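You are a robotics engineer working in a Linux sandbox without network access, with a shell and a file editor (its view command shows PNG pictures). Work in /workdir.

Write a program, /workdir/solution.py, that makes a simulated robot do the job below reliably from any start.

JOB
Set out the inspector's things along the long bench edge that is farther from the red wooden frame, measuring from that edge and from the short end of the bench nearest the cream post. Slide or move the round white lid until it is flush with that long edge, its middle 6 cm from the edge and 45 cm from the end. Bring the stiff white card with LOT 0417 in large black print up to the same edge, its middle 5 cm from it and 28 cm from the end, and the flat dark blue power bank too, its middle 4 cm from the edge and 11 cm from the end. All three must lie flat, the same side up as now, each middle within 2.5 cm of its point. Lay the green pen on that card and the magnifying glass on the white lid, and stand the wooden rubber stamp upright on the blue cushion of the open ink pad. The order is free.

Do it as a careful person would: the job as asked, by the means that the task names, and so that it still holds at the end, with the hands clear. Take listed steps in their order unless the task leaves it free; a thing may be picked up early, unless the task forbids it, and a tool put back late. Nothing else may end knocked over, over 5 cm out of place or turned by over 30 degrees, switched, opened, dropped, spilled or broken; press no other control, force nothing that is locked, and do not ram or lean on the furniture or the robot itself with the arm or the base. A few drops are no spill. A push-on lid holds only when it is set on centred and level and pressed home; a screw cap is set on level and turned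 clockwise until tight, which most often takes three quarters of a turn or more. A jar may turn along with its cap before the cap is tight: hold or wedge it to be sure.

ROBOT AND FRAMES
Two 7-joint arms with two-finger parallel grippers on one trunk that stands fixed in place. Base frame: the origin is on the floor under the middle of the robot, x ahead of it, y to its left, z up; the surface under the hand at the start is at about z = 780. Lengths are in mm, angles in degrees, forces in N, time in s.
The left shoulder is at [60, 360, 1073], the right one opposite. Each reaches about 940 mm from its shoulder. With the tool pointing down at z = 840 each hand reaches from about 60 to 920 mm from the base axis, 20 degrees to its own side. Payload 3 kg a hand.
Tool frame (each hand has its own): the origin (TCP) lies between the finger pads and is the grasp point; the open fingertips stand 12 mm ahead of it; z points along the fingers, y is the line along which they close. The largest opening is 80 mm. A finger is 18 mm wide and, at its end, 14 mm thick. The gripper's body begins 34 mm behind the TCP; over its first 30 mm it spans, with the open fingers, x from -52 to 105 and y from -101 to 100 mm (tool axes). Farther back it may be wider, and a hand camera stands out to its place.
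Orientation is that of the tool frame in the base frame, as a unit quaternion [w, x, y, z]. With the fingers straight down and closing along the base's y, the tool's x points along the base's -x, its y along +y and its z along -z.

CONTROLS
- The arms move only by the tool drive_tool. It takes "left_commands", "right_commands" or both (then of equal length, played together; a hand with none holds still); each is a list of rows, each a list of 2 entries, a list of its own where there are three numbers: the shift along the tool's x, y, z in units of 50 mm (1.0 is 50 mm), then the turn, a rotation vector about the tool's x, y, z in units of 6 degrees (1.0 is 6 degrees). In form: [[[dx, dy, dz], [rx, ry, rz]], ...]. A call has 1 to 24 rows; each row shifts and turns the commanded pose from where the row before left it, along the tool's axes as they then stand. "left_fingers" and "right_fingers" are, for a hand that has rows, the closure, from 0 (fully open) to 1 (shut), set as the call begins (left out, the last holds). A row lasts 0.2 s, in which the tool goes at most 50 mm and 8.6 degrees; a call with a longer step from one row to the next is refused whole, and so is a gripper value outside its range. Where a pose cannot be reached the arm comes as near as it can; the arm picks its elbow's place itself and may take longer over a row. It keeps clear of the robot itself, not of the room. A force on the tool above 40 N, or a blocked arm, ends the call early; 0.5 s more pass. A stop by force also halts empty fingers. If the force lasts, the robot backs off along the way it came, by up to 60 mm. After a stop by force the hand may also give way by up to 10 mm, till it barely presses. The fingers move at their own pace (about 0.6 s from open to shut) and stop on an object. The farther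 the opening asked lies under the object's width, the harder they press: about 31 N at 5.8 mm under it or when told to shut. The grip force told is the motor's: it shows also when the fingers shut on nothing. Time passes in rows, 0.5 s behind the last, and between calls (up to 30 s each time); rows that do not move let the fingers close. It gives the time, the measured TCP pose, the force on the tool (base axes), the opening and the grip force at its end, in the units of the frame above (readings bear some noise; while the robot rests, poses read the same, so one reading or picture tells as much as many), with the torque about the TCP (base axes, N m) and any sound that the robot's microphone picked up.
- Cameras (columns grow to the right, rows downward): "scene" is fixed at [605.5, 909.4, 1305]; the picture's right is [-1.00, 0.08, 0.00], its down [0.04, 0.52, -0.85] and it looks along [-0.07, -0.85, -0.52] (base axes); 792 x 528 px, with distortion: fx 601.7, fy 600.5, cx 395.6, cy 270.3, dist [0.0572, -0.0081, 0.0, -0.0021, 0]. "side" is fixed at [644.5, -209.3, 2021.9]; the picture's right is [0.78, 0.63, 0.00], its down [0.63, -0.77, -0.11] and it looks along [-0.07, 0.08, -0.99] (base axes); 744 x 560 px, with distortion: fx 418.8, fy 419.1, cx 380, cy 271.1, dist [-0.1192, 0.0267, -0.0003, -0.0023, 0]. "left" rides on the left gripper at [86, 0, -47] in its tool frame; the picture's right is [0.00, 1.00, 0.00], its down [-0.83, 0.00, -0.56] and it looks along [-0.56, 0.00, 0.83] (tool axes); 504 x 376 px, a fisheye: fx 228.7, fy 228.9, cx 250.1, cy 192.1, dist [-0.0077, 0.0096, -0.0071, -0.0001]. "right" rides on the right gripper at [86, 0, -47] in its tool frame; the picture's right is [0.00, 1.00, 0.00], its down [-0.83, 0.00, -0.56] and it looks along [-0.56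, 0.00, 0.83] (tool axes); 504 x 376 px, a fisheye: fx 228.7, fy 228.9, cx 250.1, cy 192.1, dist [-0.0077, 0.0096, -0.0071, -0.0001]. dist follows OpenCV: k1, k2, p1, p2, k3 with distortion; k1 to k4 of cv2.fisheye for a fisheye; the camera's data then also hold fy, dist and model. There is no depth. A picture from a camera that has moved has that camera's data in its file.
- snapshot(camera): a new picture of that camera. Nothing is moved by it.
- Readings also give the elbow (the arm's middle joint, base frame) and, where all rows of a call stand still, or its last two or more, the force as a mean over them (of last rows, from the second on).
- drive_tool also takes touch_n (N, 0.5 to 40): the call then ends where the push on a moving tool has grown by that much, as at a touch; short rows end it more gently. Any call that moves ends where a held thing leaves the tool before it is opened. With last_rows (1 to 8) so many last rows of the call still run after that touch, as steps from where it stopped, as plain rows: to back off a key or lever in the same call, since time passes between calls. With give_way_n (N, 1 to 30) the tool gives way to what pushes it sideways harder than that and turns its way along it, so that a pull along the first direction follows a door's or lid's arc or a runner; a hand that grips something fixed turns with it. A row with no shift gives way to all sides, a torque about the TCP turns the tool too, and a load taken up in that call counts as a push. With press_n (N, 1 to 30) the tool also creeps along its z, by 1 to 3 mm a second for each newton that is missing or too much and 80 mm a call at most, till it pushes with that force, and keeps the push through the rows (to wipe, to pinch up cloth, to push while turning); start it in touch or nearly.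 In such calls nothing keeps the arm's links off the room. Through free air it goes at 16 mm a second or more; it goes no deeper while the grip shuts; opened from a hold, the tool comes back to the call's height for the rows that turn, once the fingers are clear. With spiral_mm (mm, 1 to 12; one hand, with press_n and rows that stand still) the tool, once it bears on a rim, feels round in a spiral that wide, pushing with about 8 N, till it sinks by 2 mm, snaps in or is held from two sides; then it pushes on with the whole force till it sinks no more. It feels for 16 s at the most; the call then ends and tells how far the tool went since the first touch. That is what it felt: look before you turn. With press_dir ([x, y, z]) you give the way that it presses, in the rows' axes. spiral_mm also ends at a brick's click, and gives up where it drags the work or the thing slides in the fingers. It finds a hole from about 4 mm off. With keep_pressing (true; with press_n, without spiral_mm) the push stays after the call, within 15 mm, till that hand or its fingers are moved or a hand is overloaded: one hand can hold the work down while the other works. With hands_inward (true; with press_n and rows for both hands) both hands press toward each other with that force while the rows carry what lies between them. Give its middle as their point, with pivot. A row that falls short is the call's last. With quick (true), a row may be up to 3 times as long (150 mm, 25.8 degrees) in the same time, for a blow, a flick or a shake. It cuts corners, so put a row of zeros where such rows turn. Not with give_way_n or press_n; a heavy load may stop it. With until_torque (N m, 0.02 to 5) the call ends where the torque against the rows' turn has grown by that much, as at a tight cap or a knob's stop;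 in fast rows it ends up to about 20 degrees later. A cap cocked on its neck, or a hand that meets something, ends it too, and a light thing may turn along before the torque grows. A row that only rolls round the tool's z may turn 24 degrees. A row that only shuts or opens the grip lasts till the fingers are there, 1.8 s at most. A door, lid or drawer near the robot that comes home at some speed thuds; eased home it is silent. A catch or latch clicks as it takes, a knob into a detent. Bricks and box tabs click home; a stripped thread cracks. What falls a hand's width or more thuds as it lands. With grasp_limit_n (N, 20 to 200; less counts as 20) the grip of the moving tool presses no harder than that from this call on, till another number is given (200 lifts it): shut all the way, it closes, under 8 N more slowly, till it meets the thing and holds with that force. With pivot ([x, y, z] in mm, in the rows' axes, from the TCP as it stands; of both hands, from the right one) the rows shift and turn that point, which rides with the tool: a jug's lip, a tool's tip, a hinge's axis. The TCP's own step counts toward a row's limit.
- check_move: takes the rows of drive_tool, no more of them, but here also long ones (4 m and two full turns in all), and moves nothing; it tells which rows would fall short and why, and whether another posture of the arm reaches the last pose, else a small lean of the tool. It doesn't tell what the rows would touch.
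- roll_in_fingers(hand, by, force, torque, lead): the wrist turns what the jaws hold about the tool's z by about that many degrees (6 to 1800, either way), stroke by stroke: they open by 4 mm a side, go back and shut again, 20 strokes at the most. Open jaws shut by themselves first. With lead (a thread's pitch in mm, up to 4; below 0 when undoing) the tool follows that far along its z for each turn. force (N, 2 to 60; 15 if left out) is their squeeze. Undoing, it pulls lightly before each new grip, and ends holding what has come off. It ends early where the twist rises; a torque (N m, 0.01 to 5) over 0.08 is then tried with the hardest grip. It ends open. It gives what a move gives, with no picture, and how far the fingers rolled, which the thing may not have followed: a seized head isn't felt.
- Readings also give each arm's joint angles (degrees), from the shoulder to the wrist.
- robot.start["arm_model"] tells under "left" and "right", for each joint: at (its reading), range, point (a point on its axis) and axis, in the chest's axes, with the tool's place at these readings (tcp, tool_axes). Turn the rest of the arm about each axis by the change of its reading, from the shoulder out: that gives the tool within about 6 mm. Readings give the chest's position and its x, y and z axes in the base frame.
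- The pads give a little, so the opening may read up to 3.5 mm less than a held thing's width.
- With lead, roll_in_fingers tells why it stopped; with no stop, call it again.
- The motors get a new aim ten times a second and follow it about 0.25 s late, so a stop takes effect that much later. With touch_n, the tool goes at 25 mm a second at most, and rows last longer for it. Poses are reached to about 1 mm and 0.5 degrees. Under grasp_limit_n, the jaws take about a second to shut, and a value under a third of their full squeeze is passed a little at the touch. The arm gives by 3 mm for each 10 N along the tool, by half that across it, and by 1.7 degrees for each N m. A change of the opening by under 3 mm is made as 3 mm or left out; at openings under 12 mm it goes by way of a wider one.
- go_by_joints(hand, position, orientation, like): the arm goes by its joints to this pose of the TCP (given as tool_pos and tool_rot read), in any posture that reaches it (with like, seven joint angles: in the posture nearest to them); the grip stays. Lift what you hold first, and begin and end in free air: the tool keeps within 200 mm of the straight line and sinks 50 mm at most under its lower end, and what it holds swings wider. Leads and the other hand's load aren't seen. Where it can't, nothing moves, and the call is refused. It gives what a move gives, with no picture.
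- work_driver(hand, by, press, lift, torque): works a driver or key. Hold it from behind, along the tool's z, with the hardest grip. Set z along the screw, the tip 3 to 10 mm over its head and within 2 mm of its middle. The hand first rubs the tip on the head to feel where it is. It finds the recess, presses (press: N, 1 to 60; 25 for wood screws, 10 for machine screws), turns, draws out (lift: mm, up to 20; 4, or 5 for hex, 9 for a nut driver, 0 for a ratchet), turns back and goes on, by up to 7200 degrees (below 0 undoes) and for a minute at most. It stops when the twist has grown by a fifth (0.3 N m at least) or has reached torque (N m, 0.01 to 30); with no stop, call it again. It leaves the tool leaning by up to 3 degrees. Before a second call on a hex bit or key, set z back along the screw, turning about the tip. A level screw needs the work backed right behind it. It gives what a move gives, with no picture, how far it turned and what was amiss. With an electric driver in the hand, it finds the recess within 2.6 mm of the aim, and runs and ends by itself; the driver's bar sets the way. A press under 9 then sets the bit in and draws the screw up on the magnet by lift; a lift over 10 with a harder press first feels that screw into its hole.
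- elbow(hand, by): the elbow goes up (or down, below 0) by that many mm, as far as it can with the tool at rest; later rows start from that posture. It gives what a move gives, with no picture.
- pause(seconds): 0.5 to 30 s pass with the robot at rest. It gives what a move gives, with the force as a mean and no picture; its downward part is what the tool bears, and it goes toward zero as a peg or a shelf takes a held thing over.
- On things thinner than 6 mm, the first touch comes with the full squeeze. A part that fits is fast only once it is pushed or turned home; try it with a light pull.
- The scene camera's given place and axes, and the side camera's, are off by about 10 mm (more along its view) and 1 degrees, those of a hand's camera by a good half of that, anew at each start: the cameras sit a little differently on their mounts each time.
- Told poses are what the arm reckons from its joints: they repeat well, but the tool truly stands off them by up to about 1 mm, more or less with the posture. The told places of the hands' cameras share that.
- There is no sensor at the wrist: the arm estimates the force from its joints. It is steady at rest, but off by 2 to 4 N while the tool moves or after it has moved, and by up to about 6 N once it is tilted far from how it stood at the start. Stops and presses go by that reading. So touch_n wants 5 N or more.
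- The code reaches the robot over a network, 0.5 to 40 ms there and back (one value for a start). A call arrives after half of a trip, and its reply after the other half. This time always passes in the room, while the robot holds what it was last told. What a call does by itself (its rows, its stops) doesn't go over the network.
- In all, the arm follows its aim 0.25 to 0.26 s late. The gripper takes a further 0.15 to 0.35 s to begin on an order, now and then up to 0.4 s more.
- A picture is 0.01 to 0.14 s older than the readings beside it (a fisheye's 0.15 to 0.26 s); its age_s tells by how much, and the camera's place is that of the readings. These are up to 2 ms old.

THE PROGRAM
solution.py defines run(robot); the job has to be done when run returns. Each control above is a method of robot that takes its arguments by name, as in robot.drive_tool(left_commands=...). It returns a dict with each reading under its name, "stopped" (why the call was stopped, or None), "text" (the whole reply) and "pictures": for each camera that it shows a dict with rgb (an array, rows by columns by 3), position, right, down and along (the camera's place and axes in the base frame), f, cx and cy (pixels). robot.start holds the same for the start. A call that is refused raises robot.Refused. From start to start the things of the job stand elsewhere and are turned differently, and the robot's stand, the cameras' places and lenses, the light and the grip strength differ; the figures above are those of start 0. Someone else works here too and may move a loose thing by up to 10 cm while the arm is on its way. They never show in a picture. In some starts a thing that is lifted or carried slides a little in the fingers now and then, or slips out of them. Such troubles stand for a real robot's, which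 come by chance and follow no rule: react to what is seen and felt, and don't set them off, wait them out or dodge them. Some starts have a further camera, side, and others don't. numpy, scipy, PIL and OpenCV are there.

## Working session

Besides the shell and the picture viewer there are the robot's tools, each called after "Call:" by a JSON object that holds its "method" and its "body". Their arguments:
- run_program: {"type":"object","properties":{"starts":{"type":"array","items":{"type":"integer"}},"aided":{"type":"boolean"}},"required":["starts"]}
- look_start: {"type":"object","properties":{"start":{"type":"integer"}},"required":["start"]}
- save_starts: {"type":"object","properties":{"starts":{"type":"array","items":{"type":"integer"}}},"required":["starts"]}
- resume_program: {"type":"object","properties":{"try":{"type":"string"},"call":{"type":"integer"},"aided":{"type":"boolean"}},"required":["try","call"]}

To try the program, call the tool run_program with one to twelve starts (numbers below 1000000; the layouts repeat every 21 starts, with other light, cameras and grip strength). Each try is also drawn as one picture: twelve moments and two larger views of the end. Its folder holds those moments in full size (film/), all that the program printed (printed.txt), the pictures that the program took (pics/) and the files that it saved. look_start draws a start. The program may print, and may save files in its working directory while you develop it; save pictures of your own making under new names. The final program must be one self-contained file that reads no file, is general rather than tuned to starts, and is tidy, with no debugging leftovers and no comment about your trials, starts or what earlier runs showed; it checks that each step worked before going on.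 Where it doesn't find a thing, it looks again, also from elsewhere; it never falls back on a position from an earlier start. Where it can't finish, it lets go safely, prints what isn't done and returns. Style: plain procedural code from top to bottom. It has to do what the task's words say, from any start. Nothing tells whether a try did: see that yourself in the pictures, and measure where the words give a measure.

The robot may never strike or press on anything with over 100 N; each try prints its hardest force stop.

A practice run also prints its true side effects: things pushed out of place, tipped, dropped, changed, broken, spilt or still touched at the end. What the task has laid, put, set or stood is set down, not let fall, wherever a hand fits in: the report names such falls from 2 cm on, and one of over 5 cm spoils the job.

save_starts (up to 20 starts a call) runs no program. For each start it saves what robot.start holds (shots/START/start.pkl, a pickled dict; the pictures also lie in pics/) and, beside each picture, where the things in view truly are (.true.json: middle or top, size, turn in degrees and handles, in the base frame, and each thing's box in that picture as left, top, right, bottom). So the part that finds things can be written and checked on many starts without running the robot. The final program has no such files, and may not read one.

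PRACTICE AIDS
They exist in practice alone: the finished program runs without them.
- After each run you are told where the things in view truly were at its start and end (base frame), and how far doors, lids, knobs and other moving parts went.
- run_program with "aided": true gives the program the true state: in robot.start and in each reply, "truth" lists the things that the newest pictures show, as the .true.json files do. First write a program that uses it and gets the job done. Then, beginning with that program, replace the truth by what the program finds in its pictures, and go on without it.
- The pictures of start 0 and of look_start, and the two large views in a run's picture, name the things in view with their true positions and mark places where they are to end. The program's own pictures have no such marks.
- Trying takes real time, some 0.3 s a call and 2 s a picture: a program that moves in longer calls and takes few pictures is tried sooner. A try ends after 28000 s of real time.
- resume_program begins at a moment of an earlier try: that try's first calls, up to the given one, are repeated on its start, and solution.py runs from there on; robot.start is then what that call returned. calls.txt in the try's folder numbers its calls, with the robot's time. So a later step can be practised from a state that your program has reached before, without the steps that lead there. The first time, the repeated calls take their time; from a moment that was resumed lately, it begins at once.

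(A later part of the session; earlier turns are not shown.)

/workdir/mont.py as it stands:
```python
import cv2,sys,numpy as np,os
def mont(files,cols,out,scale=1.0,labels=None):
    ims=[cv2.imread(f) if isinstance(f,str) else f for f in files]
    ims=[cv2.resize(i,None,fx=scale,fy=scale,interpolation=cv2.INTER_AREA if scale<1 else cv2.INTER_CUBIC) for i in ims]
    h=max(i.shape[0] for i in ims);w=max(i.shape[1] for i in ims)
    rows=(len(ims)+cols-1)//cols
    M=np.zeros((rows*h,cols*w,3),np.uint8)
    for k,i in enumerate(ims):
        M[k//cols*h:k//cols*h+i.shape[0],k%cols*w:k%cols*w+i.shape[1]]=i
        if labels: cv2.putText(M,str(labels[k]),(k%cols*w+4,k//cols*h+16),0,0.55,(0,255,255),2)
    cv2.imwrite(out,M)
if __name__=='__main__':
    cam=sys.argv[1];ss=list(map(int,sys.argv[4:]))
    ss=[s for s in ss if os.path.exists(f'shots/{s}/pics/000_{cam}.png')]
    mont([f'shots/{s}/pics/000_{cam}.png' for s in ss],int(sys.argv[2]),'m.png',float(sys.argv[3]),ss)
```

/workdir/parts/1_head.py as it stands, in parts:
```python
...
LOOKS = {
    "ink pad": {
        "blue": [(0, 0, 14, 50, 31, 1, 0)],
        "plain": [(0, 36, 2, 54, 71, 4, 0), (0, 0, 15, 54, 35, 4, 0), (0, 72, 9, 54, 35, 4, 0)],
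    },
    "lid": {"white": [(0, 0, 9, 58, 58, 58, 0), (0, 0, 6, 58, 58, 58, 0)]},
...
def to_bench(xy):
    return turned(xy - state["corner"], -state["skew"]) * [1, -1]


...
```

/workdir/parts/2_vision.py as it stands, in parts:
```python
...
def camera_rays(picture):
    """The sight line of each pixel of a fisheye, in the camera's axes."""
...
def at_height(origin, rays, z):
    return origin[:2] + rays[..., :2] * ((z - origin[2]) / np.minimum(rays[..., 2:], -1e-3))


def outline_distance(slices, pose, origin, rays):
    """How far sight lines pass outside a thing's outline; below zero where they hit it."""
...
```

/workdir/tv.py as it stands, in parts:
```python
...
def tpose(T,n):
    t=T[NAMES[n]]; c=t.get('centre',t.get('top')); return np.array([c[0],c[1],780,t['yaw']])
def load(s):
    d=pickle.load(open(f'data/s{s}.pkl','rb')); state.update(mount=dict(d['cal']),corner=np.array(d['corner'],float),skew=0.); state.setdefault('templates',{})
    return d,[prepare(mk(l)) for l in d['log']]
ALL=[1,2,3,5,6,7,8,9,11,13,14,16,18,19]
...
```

```bash
cd /workdir; cat > wb2.py <<'E'
from tv import *
R={}
for s in ALL:
    d,V=load(s)
    for v in V:
        rgb=cv2.GaussianBlur(v['picture']['rgb'].astype(np.float32),(0,0),0.7); own=camera_rays(v['picture'])
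        start, rays = (v["origin"] - v["tcp"]) @ v["tool"], v["rays"] @ v["tool"]
        hit = start + rays * ((10 - start[0]) / np.minimum(rays[..., :1], -1e-3))
        fin=(abs(abs(hit[...,1])-v['gap']/2-13)<5)&(hit[...,2]<-8)&(hit[...,2]>-28)&(own[...,2]>0.48)
        g=np.median(rgb[fin],0)*[1.035,0.98,1.0]; rgb=rgb*(g.mean()/g)
        ok=v['open']&(v['rays'][...,2]<-0.5); uv=to_bench(at_height(v['origin'],v['rays'],780)); b=ok&(uv>8).all(-1)&(uv<[250,1000]).all(-1)
        for n in LOOKS:
            tp=tpose(d['T'],n)
            for c,sl in LOOKS[n].items():
                dd=outline_distance(sl,tp,v['origin'],v['rays']); b&=dd>7
                m=ok&(dd<(-2 if n=='pen' else -3.5))
                if c=='plain' and n=='ink pad': m&=outline_distance(LOOKS[n]['blue'],tp,v['origin'],v['rays'])>3
                R.setdefault(n+' '+c,[]).append(rgb[m][::3])
        R.setdefault('bench',[]).append(rgb[b][::20])
for n,v in R.items():
    if n=='power bank plain': continue
    v=np.concatenate(v); L=v.mean(1); s=L+15; print(n)
    for lo,hi in ((0,45),(45,80),(80,115),(115,150),(150,185),(185,220),(220,300)):
        m=(L>lo)&(L<=hi)
        if m.mean()>0.002:
            q=lambda x:np.round(np.percentile(100*x[m]/s[m],[2,50,98])).astype(int)
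            print(f'   L{lo:3d} {m.mean()*100:4.1f}% gr',q(v[:,1]-v[:,0]),'bg',q(v[:,2]-v[:,1]),'rb',q(v[:,0]-v[:,2]))
E
python3 wb2.py
```

```text
ink pad blue
   L 45  0.7% gr [19 26 31] bg [43 57 63] rb [-94 -83 -62]
   L 80 28.1% gr [18 27 32] bg [46 59 65] rb [-96 -87 -64]
   L115 58.1% gr [15 27 33] bg [37 56 62] rb [-94 -83 -53]
   L150 11.8% gr [13 19 31] bg [34 43 60] rb [-90 -63 -47]
   L185  1.2% gr [12 17 22] bg [33 41 46] rb [-65 -58 -47]
ink pad plain
   L  0  4.9% gr [-5  0 15] bg [-8 -2 10] rb [-16   2   8]
   L 45 18.0% gr [-4 -1  8] bg [-4  0 11] rb [-17   1   6]
   L 80 29.6% gr [-4  0  4] bg [-2  1  4] rb [-6  0  4]
   L115 28.7% gr [-3  0  3] bg [-2  1  4] rb [-6 -1  3]
   L150 14.0% gr [-3  1  3] bg [-1  1  4] rb [-5 -2  2]
   L185  3.6% gr [-2  0  2] bg [0 1 3] rb [-5 -1  1]
   L220  1.2% gr [-2  1  5] bg [0 1 3] rb [-7 -2  1]
lid white
   L150  0.6% gr [-3  0  6] bg [-3 -1  4] rb [-9  2  5]
   L185  8.4% gr [-3  0  7] bg [-3  0 10] rb [-16   0   6]
   L220 90.8% gr [-5  3  8] bg [-3  3 10] rb [-16  -6   8]
card white
   L 80  0.6% gr [-1  2  5] bg [-1  2  6] rb [-10  -4   0]
   L115  1.6% gr [-1  2  5] bg [-1  2  6] rb [-9 -4  0]
   L150  3.9% gr [-1  2  5] bg [-2  2  7] rb [-11  -4   1]
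   L185 15.6% gr [0 3 7] bg [-2  2 10] rb [-15  -4   1]
   L220 78.3% gr [-2  5  8] bg [-3  3  9] rb [-15  -7   4]
power bank navy
   L 45 29.4% gr [ 2  7 11] bg [13 20 27] rb [-37 -27 -16]
   L 80 42.3% gr [2 6 9] bg [ 9 16 24] rb [-32 -22 -13]
   L115 22.2% gr [1 4 7] bg [ 6 10 15] rb [-21 -13  -9]
   L150  4.8% gr [2 4 6] bg [ 7  9 11] rb [-16 -13  -9]
   L185  1.3% gr [1 2 3] bg [7 8 9] rb [-11 -10  -9]
stamp wood
   L  0  0.2% gr [-35 -13   5] bg [-41 -34  -7] rb [ 2 48 74]
   L 45 15.1% gr [-33 -22   1] bg [-40 -34 -10] rb [10 56 71]
   L 80 24.1% gr [-31 -23 -10] bg [-38 -33 -20] rb [31 56 68]
   L115 20.9% gr [-26 -21 -14] bg [-35 -28 -21] rb [37 49 59]
   L150 20.9% gr [-24 -19 -11] bg [-32 -26 -18] rb [32 45 55]
   L185 15.3% gr [-21 -14  -1] bg [-31 -23 -15] rb [17 36 50]
   L220  3.5% gr [-14   1   7] bg [-27 -20  -6] rb [ 3 21 36]
magnifier dark
   L  0  2.6% gr [-2  1 21] bg [-9 -3  0] rb [-12   2   6]
   L 45 39.9% gr [-4  0  8] bg [-5 -1  2] rb [-5  2  7]
   L 80 36.4% gr [-5  0  3] bg [-3  0  3] rb [-5  1  5]
   L115 15.1% gr [-3  0  3] bg [-2  0  3] rb [-4  0  3]
   L150  5.3% gr [-1  1  3] bg [-2  1  3] rb [-5 -2  2]
   L185  0.5% gr [0 1 2] bg [0 1 3] rb [-4 -2  1]
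pen lime
   L  0  1.7% gr [24 50 63] bg [-52 -29 -12] rb [-36 -17  -3]
   L 45 15.6% gr [14 45 59] bg [-53 -38 -11] rb [-25  -6   2]
   L 80 45.8% gr [13 44 56] bg [-51 -39 -11] rb [-12  -4   2]
   L115 29.8% gr [12 39 52] bg [-47 -34 -10] rb [-10  -5   0]
   L150  5.7% gr [-18  31  44] bg [-38 -27  -7] rb [-8 -4 46]
   L185  1.4% gr [-15  25  32] bg [-29 -20  -2] rb [-9 -4 44]
pen dark
   L  0 16.6% gr [-1  8 44] bg [-15  -4   2] rb [-31  -4   3]
   L 45 66.1% gr [-2  3 42] bg [-17  -1   3] rb [-30  -2   3]
   L 80 16.0% gr [-2  2 37] bg [-32  -1   3] rb [-13  -2   2]
   L115  1.1% gr [-1  8 36] bg [-32  -2   3] rb [-12  -4   2]
   L150  0.2% gr [-1  3  9] bg [-4  0  2] rb [-9 -3  1]
bench
   L  0  5.4% gr [38 55 76] bg [-23 -17 -11] rb [-55 -38 -25]
   L 45 58.6% gr [27 52 76] bg [-22 -16  -8] rb [-55 -36 -19]
   L 80 25.8% gr [17 35 61] bg [-19 -11  -3] rb [-43 -24 -12]
   L115  7.3% gr [10 20 34] bg [-12  -5   0] rb [-24 -15  -7]
   L150  2.3% gr [ 7 13 22] bg [-7 -3  1] rb [-17 -11  -5]
   L185  0.4% gr [ 5 10 15] bg [-5 -2  2] rb [-12  -8  -4]
```

```bash
cd /workdir && ls -la . parts data runs | head -100 && cat parts/1_head.py
```

```text
.:
total 12848
drwxr-xr-x  8 agent agent    4096 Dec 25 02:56 .
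drwxr-xr-x 22 root  root     4096 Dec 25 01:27 ..
-rw-r--r--  1 agent agent  647778 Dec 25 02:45 cols.pkl
-rw-r--r--  1 agent agent    1543 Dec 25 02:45 cols.py
drwxr-xr-x  2 agent agent    4096 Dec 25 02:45 data
-rw-r--r--  1 agent agent    1548 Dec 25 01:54 explib.py
-rw-r--r--  1 agent agent 2548038 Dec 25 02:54 m.png
-rw-r--r--  1 agent agent 3339396 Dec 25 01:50 m1.png
-rw-r--r--  1 agent agent 2752369 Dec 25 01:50 m2.png
-rw-r--r--  1 agent agent 3625179 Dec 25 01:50 m3.png
-rw-r--r--  1 agent agent     884 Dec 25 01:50 mont.py
drwxr-xr-x  2 agent agent    4096 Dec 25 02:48 parts
drwxr-xr-x  2 agent agent    4096 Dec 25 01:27 pics
-rw-r--r--  1 agent agent    2787 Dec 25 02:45 ref.py
drwxr-xr-x 23 agent agent    4096 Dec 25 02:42 runs
-rw-r--r--  1 agent agent    2210 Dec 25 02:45 shapes.py
drwxr-xr-x 42 agent agent    4096 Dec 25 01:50 shots
-rw-r--r--  1 agent agent     705 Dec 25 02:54 show.py
-rw-r--r--  1 agent agent    3440 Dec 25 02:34 solution.py
drwxr-xr-x  3 agent agent    4096 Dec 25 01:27 start0
-rw-r--r--  1 agent agent     625 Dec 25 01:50 summ.py
-rw-r--r--  1 agent agent  143606 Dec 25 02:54 tv.pkl
-rw-r--r--  1 agent agent    2013 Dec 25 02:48 tv.py
-rw-r--r--  1 agent agent    1522 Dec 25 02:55 wb.py
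-rw-r--r--  1 agent agent    1563 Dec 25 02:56 wb2.py

data:
total 132812
drwxr-xr-x 2 agent agent    4096 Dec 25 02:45 .
drwxr-xr-x 8 agent agent    4096 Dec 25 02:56 ..
-rw-r--r-- 1 agent agent 9714866 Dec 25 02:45 s1.pkl
-rw-r--r-- 1 agent agent 9711837 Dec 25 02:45 s11.pkl
-rw-r--r-- 1 agent agent 9711738 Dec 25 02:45 s13.pkl
-rw-r--r-- 1 agent agent 9711765 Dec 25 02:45 s14.pkl
-rw-r--r-- 1 agent agent 9711787 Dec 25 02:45 s16.pkl
-rw-r--r-- 1 agent agent 9709232 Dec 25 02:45 s18.pkl
-rw-r--r-- 1 agent agent 9710982 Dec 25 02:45 s19.pkl
-rw-r--r-- 1 agent agent 9710824 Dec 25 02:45 s2.pkl
-rw-r--r-- 1 agent agent 9712065 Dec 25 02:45 s3.pkl
-rw-r--r-- 1 agent agent 9711055 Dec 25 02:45 s5.pkl
-rw-r--r-- 1 agent agent 9711564 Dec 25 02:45 s6.pkl
-rw-r--r-- 1 agent agent 9711876 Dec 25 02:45 s7.pkl
-rw-r--r-- 1 agent agent 9711242 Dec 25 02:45 s8.pkl
-rw-r--r-- 1 agent agent 9710356 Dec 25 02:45 s9.pkl

parts:
total 28
drwxr-xr-x 2 agent agent  4096 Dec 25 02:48 .
drwxr-xr-x 8 agent agent  4096 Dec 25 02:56 ..
-rw-r--r-- 1 agent agent  3895 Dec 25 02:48 1_head.py
-rw-r--r-- 1 agent agent 12915 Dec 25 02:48 2_vision.py

runs:
total 92
drwxr-xr-x 23 agent agent 4096 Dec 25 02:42 .
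drwxr-xr-x  8 agent agent 4096 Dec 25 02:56 ..
drwxr-xr-x  4 agent agent 4096 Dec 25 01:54 003_start0
drwxr-xr-x  4 agent agent 4096 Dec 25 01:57 004_start0
drwxr-xr-x  4 agent agent 4096 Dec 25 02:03 005_start0
drwxr-xr-x  4 agent agent 4096 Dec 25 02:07 006_start0
drwxr-xr-x  4 agent agent 4096 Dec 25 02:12 007_start0
drwxr-xr-x  4 agent agent 4096 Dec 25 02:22 008_start0
drwxr-xr-x  4 agent agent 4096 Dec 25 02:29 009_start0
drwxr-xr-x  4 agent agent 4096 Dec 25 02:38 010_start1
drwxr-xr-x  4 agent agent 4096 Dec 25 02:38 010_start2
drwxr-xr-x  4 agent agent 4096 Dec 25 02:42 011_start11
drwxr-xr-x  4 agent agent 4096 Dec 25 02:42 011_start13
drwxr-xr-x  4 agent agent 4096 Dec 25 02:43 011_start14
drwxr-xr-x  4 agent agent 4096 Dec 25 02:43 011_start16
drwxr-xr-x  4 agent agent 4096 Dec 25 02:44 011_start18
drwxr-xr-x  4 agent agent 4096 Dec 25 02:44 011_start19
drwxr-xr-x  4 agent agent 4096 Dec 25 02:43 011_start3
drwxr-xr-x  4 agent agent 4096 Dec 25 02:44 011_start5
drwxr-xr-x  4 agent agent 4096 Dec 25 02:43 011_start6
drwxr-xr-x  4 agent agent 4096 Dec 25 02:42 011_start7
drwxr-xr-x  4 agent agent 4096 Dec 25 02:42 011_start8
drwxr-xr-x  4 agent agent 4096 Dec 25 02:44 011_start9
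"""Set out the inspector's things along the bench edge.

The robot stands at the long edge away from the red frame, with the cream post's end of the
bench to its left. The hand cameras survey the bench and are calibrated against each other's
views. Then one step at a time is planned, checked from close by, carried out and checked again.

Lengths are in mm and angles in degrees. A thing's pose is [x, y, z of its underside, yaw];
a hand's pose is [x, y, z of the TCP, yaw, tilt], with the fingers down at a tilt of zero.
Bench coordinates are the distances from the long edge and from the short end.
"""
import cv2
import numpy as np
from scipy import ndimage
from scipy.optimize import least_squares
from scipy.spatial.transform import Rotation

TABLE = 780.0
SIDES = {"left": 1, "right": -1}
GOALS = {"lid": (60, 450), "card": (50, 280), "power bank": (40, 110)}
BASES = {"stamp": "ink pad", "magnifier": "lid", "pen": "card"}

# How a thing looks: for each colour, level slices through it as rounded rectangles
# (x, y, z, half length, half width, corner radius, wall thickness or 0 if solid).
LOOKS = {
    "ink pad": {
        "blue": [(0, 0, 14, 50, 31, 1, 0)],
        "plain": [(0, 36, 2, 54, 71, 4, 0), (0, 0, 15, 54, 35, 4, 0), (0, 72, 9, 54, 35, 4, 0)],
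    },
    "lid": {"white": [(0, 0, 9, 58, 58, 58, 0), (0, 0, 6, 58, 58, 58, 0)]},
    "card": {"white": [(0, 0, 0.8, 63.5, 38, 0, 0)]},
    "power bank": {
        "plain": [(0, 0, 3, 70, 34, 10, 0), (0, 0, 13, 70, 34, 10, 0)],
        "navy": [(0, 0, 14, 68, 32, 9, 0)],
    },
    "stamp": {
        "wood": [(0, 0, z, 31, 13, 2, 0) for z in (5, 11, 17)]
        + [(0, 0, z, r, r, r, 0) for z, r in
           ((24, 8), (31, 7.5), (38, 9), (45, 12), (52, 14.5), (59, 15.5), (66, 13.5), (72, 8))],
    },
    "magnifier": {
        "dark": [(52.5, 0, z, 42, 42, 42, 5) for z in (4, 9, 14)]
        + [(-66, 0, 9, 31, 12, 12, 0), (-35, 0, 9, 20, 10, 10, 0), (-10, 0, 9, 25, 8, 4, 0)],
    },
    "pen": {"lime": [(-21.5, 0, 5, 41.5, 5.5, 3, 0)], "dark": [(37, 0, 5, 17, 5.5, 2, 0)]},
}

# The room a thing takes up, as rounded boxes (x, y, half length, half width, corner radius, height).
SOLIDS = {
    "ink pad": [(0, 0, 55, 36, 4, 16), (0, 72, 55, 36, 4, 12)],
    "lid": [(0, 0, 58, 58, 58, 9.5)],
    "card": [(0, 0, 63.5, 38, 0, 0.8)],
    "power bank": [(0, 0, 70, 34, 8, 15)],
    "stamp": [(0, 0, 31, 15, 2, 20), (0, 0, 16, 16, 16, 78)],
    "magnifier": [(52.5, 0, 42, 42, 42, 16), (-42, 0, 55, 12, 10, 18)],
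    "pen": [(0, 0, 71, 6, 5, 11)],
}

STRIP = (330, 1150)  # the part of the bench that is searched, from the edge and from the end
CELL = 3.0
GOOD_FIT = 0.55

state = {}


# ---------------------------------------------------------------- geometry

def turned(xy, degrees):
    """Points turned about the origin."""
    xy = np.asarray(xy, float)
    c, s = np.cos(np.radians(degrees)), np.sin(np.radians(degrees))
    return np.stack([c * xy[..., 0] - s * xy[..., 1], s * xy[..., 0] + c * xy[..., 1]], -1)


def wrapped(degrees, period=360):
    return (degrees + period / 2) % period - period / 2


def in_frame(xy, pose):
    """Base points in the frame of a thing."""
    return turned(xy - pose[:2], -pose[3])


def from_bench(uv):
    return state["corner"] + turned(np.asarray(uv, float) * [1, -1], state["skew"])


def to_bench(xy):
    return turned(xy - state["corner"], -state["skew"]) * [1, -1]


def box_distance(xy, x, y, half_x, half_y, radius):
    """Signed distance from points to a rounded rectangle."""
    a = np.abs(xy[..., 0] - x) - (half_x - radius)
    b = np.abs(xy[..., 1] - y) - (half_y - radius)
    return np.hypot(np.maximum(a, 0), np.maximum(b, 0)) + np.minimum(np.maximum(a, b), 0) - radius


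def grid(xs, ys):
    return np.stack(np.meshgrid(xs, ys, indexing="ij"), -1).astype(float)


def ramp(value, zero, one):
    return np.clip((value - zero) / (one - zero), 0, 1)
```

```bash
cd /workdir && cat parts/2_vision.py && cat tv.py && cat show.py && cat wb2.py
```

```text
# ---------------------------------------------------------------- pictures

def colour_maps(rgb):
    """For each colour that matters, how well each pixel matches it, from 0 to 1."""
    rgb = cv2.GaussianBlur(rgb.astype(np.float32), (0, 0), 0.7)
    red, green, blue = rgb[..., 0], rgb[..., 1], rgb[..., 2]
    light = rgb.mean(-1)
    g_r, b_g, r_b = ((a - b) / (light + 15) for a, b in ((green, red), (blue, green), (red, blue)))
    greenish = ramp(g_r, 0.08, 0.24) * ramp(b_g, 0.10, 0.02)
    lime = ramp(g_r, 0.05, 0.2) * ramp(r_b / (np.abs(g_r) + 0.1), -0.36, -0.16) * ramp(b_g, -0.10, -0.22)
    white = ramp(rgb.min(-1), 125, 190) * ramp(np.abs(r_b), 0.3, 0.2)
    wood = ramp(r_b, 0.14, 0.3) * ramp(g_r, 0.1, 0.02) * ramp(g_r / (np.abs(r_b) + 0.01), -0.85, -0.7)
    plain = (1 - greenish) * ramp(light, 215, 185)
    return {
        "bench": greenish * (1 - lime), "lime": lime, "white": white, "wood": wood, "plain": plain,
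        "blue": ramp(b_g, 0.18, 0.32) * ramp(r_b, -0.25, -0.42),
        "navy": ramp(b_g, -0.04, 0.04) * ramp(r_b, -0.5, -0.38) * ramp(light, 215, 185),
        "dark": (1 - greenish) * ramp(light, 150, 105) * (1 - wood),
    }


def lens_angle(picture, angle):
    k = picture["dist"]
    return angle * (1 + k[0] * angle ** 2 + k[1] * angle ** 4 + k[2] * angle ** 6 + k[3] * angle ** 8)


def camera_rays(picture):
    """The sight line of each pixel of a fisheye, in the camera's axes."""
    height, width = picture["rgb"].shape[:2]
    column, row = np.meshgrid(np.arange(width), np.arange(height))
    x, y = (column - picture["cx"]) / picture["f"], (row - picture["cy"]) / picture["fy"]
    radius = np.hypot(x, y) + 1e-9
    angles = np.linspace(0, 1.5, 300)
    angle = np.interp(radius, lens_angle(picture, angles), angles)
    return np.stack([np.sin(angle) * x / radius, np.sin(angle) * y / radius, np.cos(angle)], -1)


def camera_pose(picture, error):
    """A camera's place and axes, given the shift and turn by which it sits off on its mount."""
    axes = np.stack([picture["right"], picture["down"], picture["along"]], 1)
    return picture["position"] + axes @ error[:3], axes @ Rotation.from_rotvec(error[3:], degrees=True).as_matrix()


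def aim(view):
    """Work out a view's sight lines, and which of them pass clear of the hand and the lens's rim."""
    own_rays = camera_rays(view["picture"])
    view["origin"], view["axes"] = camera_pose(view["picture"], state["mount"][view["hand"]])
    view["rays"] = own_rays @ view["axes"].T
    start, rays = (view["origin"] - view["tcp"]) @ view["tool"], view["rays"] @ view["tool"]
    view["open"] = (own_rays[..., 2] > 0.48) & (view["rays"][..., 2] < -0.25)
    for face in (14, -12):
        hit = start + rays * ((face - start[0]) / np.minimum(rays[..., :1], -1e-3))
        finger = np.abs(np.abs(hit[..., 1]) - view["gap"] / 2 - 13) < 19
        view["open"] &= ~((finger & (hit[..., 2] < 18)) | (hit[..., 2] < -15))
    return view


def pixels_of(view, xy, z):
    """Where points at height z show in a view, as columns and rows."""
    picture = view["picture"]
    q = (np.concatenate([xy, np.full_like(xy[..., :1], z)], -1) - view["origin"]) @ view["axes"]
    radius = np.hypot(q[..., 0], q[..., 1]) + 1e-9
    scale = lens_angle(picture, np.minimum(np.arctan2(radius, q[..., 2]), 1.5)) / radius
    return (np.float32(picture["cx"] + picture["f"] * scale * q[..., 0]),
            np.float32(picture["cy"] + picture["fy"] * scale * q[..., 1]))


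def from_above(view, image, xy, z):
    """An image of the view laid out on a level grid of points; zero where they are hidden."""
    return cv2.remap(np.float32(image * view["open"]), *pixels_of(view, xy, z), cv2.INTER_LINEAR)


def at_height(origin, rays, z):
    return origin[:2] + rays[..., :2] * ((z - origin[2]) / np.minimum(rays[..., 2:], -1e-3))


def outline_distance(slices, pose, origin, rays):
    """How far sight lines pass outside a thing's outline; below zero where they hit it."""
    nearest = np.inf
    for x, y, z, half_x, half_y, radius, wall in slices:
        d = box_distance(in_frame(at_height(origin, rays, pose[2] + z), pose), x, y, half_x, half_y, radius)
        nearest = np.minimum(nearest, np.maximum(d, -d - wall) if wall else d)
    return nearest


def telling(view, colour):
    """The pixels that can tell whether a thing of this colour is there."""
    usable = view["open"].copy()
    if colour != "wood":
        usable &= ndimage.maximum_filter(view["colours"]["wood"], 3) < 0.5
    if colour in ("plain", "dark", "navy"):
        usable &= (to_bench(at_height(view["origin"], view["rays"], TABLE)) > 2).all(-1)
    return usable


def middle_height(name):
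    return np.mean([piece[2] for piece in next(iter(LOOKS[name].values()))])


def seen_share(view, name, pose):
    """How much of a thing at this pose would be in the picture."""
    points = grid(np.arange(-110, 111, 5), np.arange(-110, 111, 5))
    inside = np.min([box_distance(points, *box[:5]) for box in SOLIDS[name]], 0) < 0
    shown = from_above(view, 1, pose[:2] + turned(points, pose[3]), pose[2] + middle_height(name))
    return shown[inside].mean()


def fit(view, name, pose):
    """Move a thing's outline onto the picture. Gives the pose and the overlap, from 0 to 1."""
    pose = np.array(pose, float)
    span = np.linalg.norm(view["origin"] - pose[:3])
    near = (view["rays"] @ (pose[:3] - view["origin"]) > np.sqrt(max(span ** 2 - 135 ** 2, 0)))
    pools = []
    for colour, slices in LOOKS[name].items():
        pool = near & view["usable"][colour]
        pools.append((slices, view["rays"][pool], view["colours"][colour][pool]))

    def layers(band):
        for slices, rays, match in pools:
            d = outline_distance(slices, pose, view["origin"], rays)
            yield slices, rays, match, d, np.flatnonzero(np.abs(d) < band)

    for softness in (4.0, 2.0, max(0.8, span / 300)):
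        samples = [(slices, rays[rim][::len(rim) // 1200 + 1], match[rim][::len(rim) // 1200 + 1])
                   for slices, rays, match, _, rim in layers(3 * softness + 3)]
        if len(samples[0][1]) < 30:
            return pose, 0.0

        def misfit(step):
            trial = pose + [step[0], step[1], 0, step[2]]
            return np.concatenate([
                0.5 - 0.5 * np.tanh(outline_distance(slices, trial, view["origin"], rays) / softness) - match
                for slices, rays, match in samples] + [0.02 * step])

        step = least_squares(misfit, np.zeros(3), method="lm", xtol=1e-2, ftol=1e-3, max_nfev=40).x
        pose += [step[0], step[1], 0, step[2]]
    overlaps = []
    for _, _, match, d, _ in layers(0):
        inside, around = d < -span / 500, (d > span / 250) & (d < 9)
        if inside.any() and around.any():
            overlaps.append(match[inside].mean() * (1 - match[around].mean()))
    if len(overlaps) < len(pools) or seen_share(view, name, pose) < 0.6:
        return pose, 0.0
    return pose, float(0.65 * overlaps[0] + 0.35 * overlaps[-1])


def templates(name):
    """A thing's outline from above at each yaw: positive inside, negative just around it."""
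    if name not in state["templates"]:
        points = grid(CELL * np.arange(-42, 43), CELL * np.arange(-42, 43))
        rays = np.concatenate([points, np.full_like(points[..., :1], -1e5)], -1)
        state["templates"][name] = {}
        for yaw in range(0, {"lid": 10, "card": 180, "power bank": 180, "stamp": 180}.get(name, 360), 10):
            masks = []
            for slices in LOOKS[name].values():
                d = outline_distance(slices, np.array([0, 0, 0, yaw]), np.array([0, 0, 1e5]), rays)
                inside, around = d < 1, (d > 3) & (d < 12)
                masks.append(np.float32(inside / inside.sum() - around / around.sum()))
            state["templates"][name][yaw] = masks
    return state["templates"][name]


def search(view, name, z):
    """The likeliest few poses of a thing on the part of the bench that a view shows."""
    u = np.arange(-150, STRIP[0] + 130, CELL)
    v = to_bench(view["origin"][:2])[1] + np.arange(-540, 540, CELL)
    xy = from_bench(grid(u, v)[:, ::-1])
    plans = [from_above(view, view["colours"][colour] * view["usable"][colour], xy, z + middle_height(name))
             for colour in LOOKS[name]]
    yaws = list(templates(name))
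    scores = np.array([
        sum(share * cv2.matchTemplate(plan, mask, cv2.TM_CCORR) for plan, mask, share in zip(plans, masks, (1, 0.5)))
        for masks in templates(name).values()])
    xy = xy[42:-42, 42:-42]
    uv = to_bench(xy)
    best = scores.max(0) * ((uv > -10) & (uv < STRIP)).all(-1)
    poses = []
    while len(poses) < 3 and best.max() > 0.25:
        i, j = np.unravel_index(best.argmax(), best.shape)
        poses.append(np.array([*xy[i, j], z, yaws[scores[:, i, j].argmax()] + state["skew"]]))
        best[np.linalg.norm(xy - xy[i, j], axis=-1) < 40] = 0
    if name == "stamp":
        poses = [pose + [0, 0, 0, yaw] for pose in poses[:2] for yaw in (0, 60, 120)]
    return poses


def detect(view, name, z=TABLE):
    """The best fit of a thing in a view, as pose and overlap."""
    fits = [fit(view, name, pose) for pose in search(view, name, z)]
    return max(fits, key=lambda found: found[1], default=(None, 0.0))


def prepare(view):
    """Get a view ready for finding things, with the camera and the bench as now known."""
    aim(view)
    view["usable"] = {colour: telling(view, colour) for colour in view["colours"]}
    return view


# ---------------------------------------------------------------- the bench and the cameras

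def border_points(view, along_edge):
    """Points where the green top begins, scanning in from the long edge or from the short end."""
    x, y = view["origin"][:2]
    if along_edge:
        xy = grid(y + np.arange(-300, 300, 6), np.arange(150, 800))[..., ::-1]
    else:
        xy = grid(state["corner"][0] + np.arange(15, 270, 4), y + np.arange(400, -250, -1))
    green, shown = from_above(view, view["colours"]["bench"], xy, TABLE), from_above(view, 1, xy, TABLE)
    inside = ndimage.minimum_filter1d(green, 15, axis=1, origin=-7) > 0.5
    lines = np.flatnonzero(inside.any(1))
    first = inside[lines].argmax(1)
    clear = (first > 12) & (shown[lines, first - 12] > 0.9)
    return xy[lines[clear], first[clear]]


def consensus_line(along, across, slopes):
    """Slope and offset of the line that most of the points lie on."""
    options = []
    for slope in slopes:
        offsets = np.sort(across - slope * along)
        counts = np.searchsorted(offsets, offsets + 6) - np.arange(len(offsets))
        options.append((counts.max(), slope, offsets[counts.argmax()] + 3))
    _, slope, offset = max(options)
    on_line = np.abs(across - slope * along - offset) < 4
    if len(slopes) > 1:
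        slope = np.polyfit(along[on_line], across[on_line], 1)[0]
    return slope, np.median((across - slope * along)[on_line])


def find_bench(views):
    """Find the bench's corner and the direction of its long edge. False if they aren't in view."""
    edge = np.concatenate([border_points(view, True) for view in views])
    if len(edge) < 30:
        return False
    slope, x0 = consensus_line(edge[:, 1], edge[:, 0], np.arange(-0.2, 0.2, 0.005))
    state["corner"] = np.array([x0 + slope * edge[:, 1].max(), 0])
    end = np.concatenate([border_points(view, False) for view in views if view["hand"] == "left"])
    if len(end) < 20:
        return False
    _, y0 = consensus_line(end[:, 0], end[:, 1], [-slope])
    state["corner"] = np.linalg.solve([[1, -slope], [slope, 1]], [x0, y0])
    state["skew"] = -np.degrees(np.arctan(slope))
    return True


def calibrate(sightings):
    """Find how each camera sits on its mount, so that all views put each thing at one place."""
    names = sorted({name for _, name, _ in sightings})
    heights = [pose[2] + middle_height(name) for _, name, pose in sightings]
    rays = [(np.append(pose[:2], z) - view["origin"]) @ view["axes"]
            for (view, _, pose), z in zip(sightings, heights)]

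    def misfit(values):
        mount, places = dict(zip(SIDES, values[:12].reshape(2, 6))), values[12:].reshape(-1, 2)
        errors = [values[:12] / np.tile([5, 5, 10, 0.6, 0.6, 0.6], 2) / 2]
        for (view, name, _), ray, z in zip(sightings, rays, heights):
            origin, axes = camera_pose(view["picture"], mount[view["hand"]])
            doubt = ray @ ray / (origin[2] - z) / 350
            errors.append((at_height(origin, axes @ ray, z) - places[names.index(name)]) / doubt)
        return np.concatenate(errors)

    places = [np.median([pose[:2] for _, seen, pose in sightings if seen == name], 0) for name in names]
    guess = np.concatenate([state["mount"][hand] for hand in SIDES] + places)
    values = least_squares(misfit, guess, loss="cauchy", f_scale=1.5, max_nfev=60).x
    state["mount"] = dict(zip(SIDES, values[:12].reshape(2, 6)))


import pickle,glob,sys,time
exec(open('parts/1_head.py').read()); exec(open('parts/2_vision.py').read())
NAMES={'ink pad':'ink pad_top','lid':'lid','card':'inspection card','power bank':'power bank','stamp':'rubber stamp','magnifier':'magnifying glass','pen':'pen'}
PER={'lid':1e-6,'card':180,'power bank':180,'stamp':180}
def mk(l):
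    q=l['rot']; return dict(hand=l['hand'],picture=l['pic'],tcp=np.array(l['pos']),tool=Rotation.from_quat(q[1:]+q[:1]).as_matrix(),gap=l['gap'],colours=colour_maps(l['pic']['rgb']),tag=l['tag'])
def tpose(T,n):
    t=T[NAMES[n]]; c=t.get('centre',t.get('top')); return np.array([c[0],c[1],780,t['yaw']])
def load(s):
    d=pickle.load(open(f'data/s{s}.pkl','rb')); state.update(mount=dict(d['cal']),corner=np.array(d['corner'],float),skew=0.); state.setdefault('templates',{})
    return d,[prepare(mk(l)) for l in d['log']]
ALL=[1,2,3,5,6,7,8,9,11,13,14,16,18,19]
if __name__=='__main__':
    R=[]; t0=time.time()
    for s in (list(map(int,sys.argv[1:])) or ALL):
        d,V=load(s)
        for i,v in enumerate(V):
            for n in LOOKS:
                p,sc=detect(v,n); tp=tpose(d['T'],n); span=np.linalg.norm(v['origin']-tp[:3]); sh=seen_share(v,n,tp)
                e=(in_frame(p[:2],tp).tolist()+[wrapped(p[3]-tp[3],PER.get(n,360))]) if p is not None else [999,999,0]
                R.append((s,i,n,span,sh,sc,*e))
    pickle.dump(R,open('tv.pkl','wb')); print(time.time()-t0,len(R))
    for n in LOOKS:
        A=np.array([(r[0],r[1])+r[3:] for r in R if r[2]==n]); err=np.hypot(A[:,5],A[:,6]); vis=(A[:,2]<400)&(A[:,3]>0.9); good=(err<12)&(abs(A[:,7])<15)
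        print(n,'vis',vis.sum(),'score',np.percentile(A[vis&good,4],[0,5,50]).round(2),'bias',np.median(A[vis&good,5:],0).round(1),'err50/95',np.percentile(err[vis&good],[50,95]).round(1),'yaw95',np.percentile(abs(A[vis&good,7]),95).round(1),'missed',[(int(a[0]),int(a[1])) for a in A[vis&~good]][:6],'false',[(int(a[0]),int(a[1]),round(float(a[4]),2)) for a in sorted(A[~good],key=lambda a:-a[4])[:4]])
from tv import *
from mont import mont
def overlay(v,n,p,im=None,col=(255,0,255)):
    im=v['picture']['rgb'][...,::-1].copy() if im is None else im
    for sl in LOOKS[n].values():
        m=(outline_distance(sl,p,v['origin'],v['rays'])<0).astype(np.uint8)
        im[(cv2.dilate(m,np.ones((3,3)))-m)>0]=col
    return im
if __name__=='__main__':
    out=[];lab=[]
    for a in sys.argv[1:]:
        s,i,n=a.split(','); n=[k for k in LOOKS if k.startswith(n)][0]; d,V=load(int(s)); v=V[int(i)]; p,sc=detect(v,n)
        im=v['picture']['rgb'][...,::-1].copy(); im[~v['open']]//=2
        out.append(overlay(v,n,p,im) if p is not None else im); lab.append(f'{a} {sc:.2f}')
    mont(out,4,'m.png',0.9,lab)
from tv import *
R={}
for s in ALL:
    d,V=load(s)
    for v in V:
        rgb=cv2.GaussianBlur(v['picture']['rgb'].astype(np.float32),(0,0),0.7); own=camera_rays(v['picture'])
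        start, rays = (v["origin"] - v["tcp"]) @ v["tool"], v["rays"] @ v["tool"]
        hit = start + rays * ((10 - start[0]) / np.minimum(rays[..., :1], -1e-3))
        fin=(abs(abs(hit[...,1])-v['gap']/2-13)<5)&(hit[...,2]<-8)&(hit[...,2]>-28)&(own[...,2]>0.48)
        g=np.median(rgb[fin],0)*[1.035,0.98,1.0]; rgb=rgb*(g.mean()/g)
        ok=v['open']&(v['rays'][...,2]<-0.5); uv=to_bench(at_height(v['origin'],v['rays'],780)); b=ok&(uv>8).all(-1)&(uv<[250,1000]).all(-1)
        for n in LOOKS:
            tp=tpose(d['T'],n)
            for c,sl in LOOKS[n].items():
                dd=outline_distance(sl,tp,v['origin'],v['rays']); b&=dd>7
                m=ok&(dd<(-2 if n=='pen' else -3.5))
                if c=='plain' and n=='ink pad': m&=outline_distance(LOOKS[n]['blue'],tp,v['origin'],v['rays'])>3
                R.setdefault(n+' '+c,[]).append(rgb[m][::3])
        R.setdefault('bench',[]).append(rgb[b][::20])
for n,v in R.items():
    if n=='power bank plain': continue
    v=np.concatenate(v); L=v.mean(1); s=L+15; print(n)
    for lo,hi in ((0,45),(45,80),(80,115),(115,150),(150,185),(185,220),(220,300)):
        m=(L>lo)&(L<=hi)
        if m.mean()>0.002:
            q=lambda x:np.round(np.percentile(100*x[m]/s[m],[2,50,98])).astype(int)
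            print(f'   L{lo:3d} {m.mean()*100:4.1f}% gr',q(v[:,1]-v[:,0]),'bg',q(v[:,2]-v[:,1]),'rb',q(v[:,0]-v[:,2]))
```

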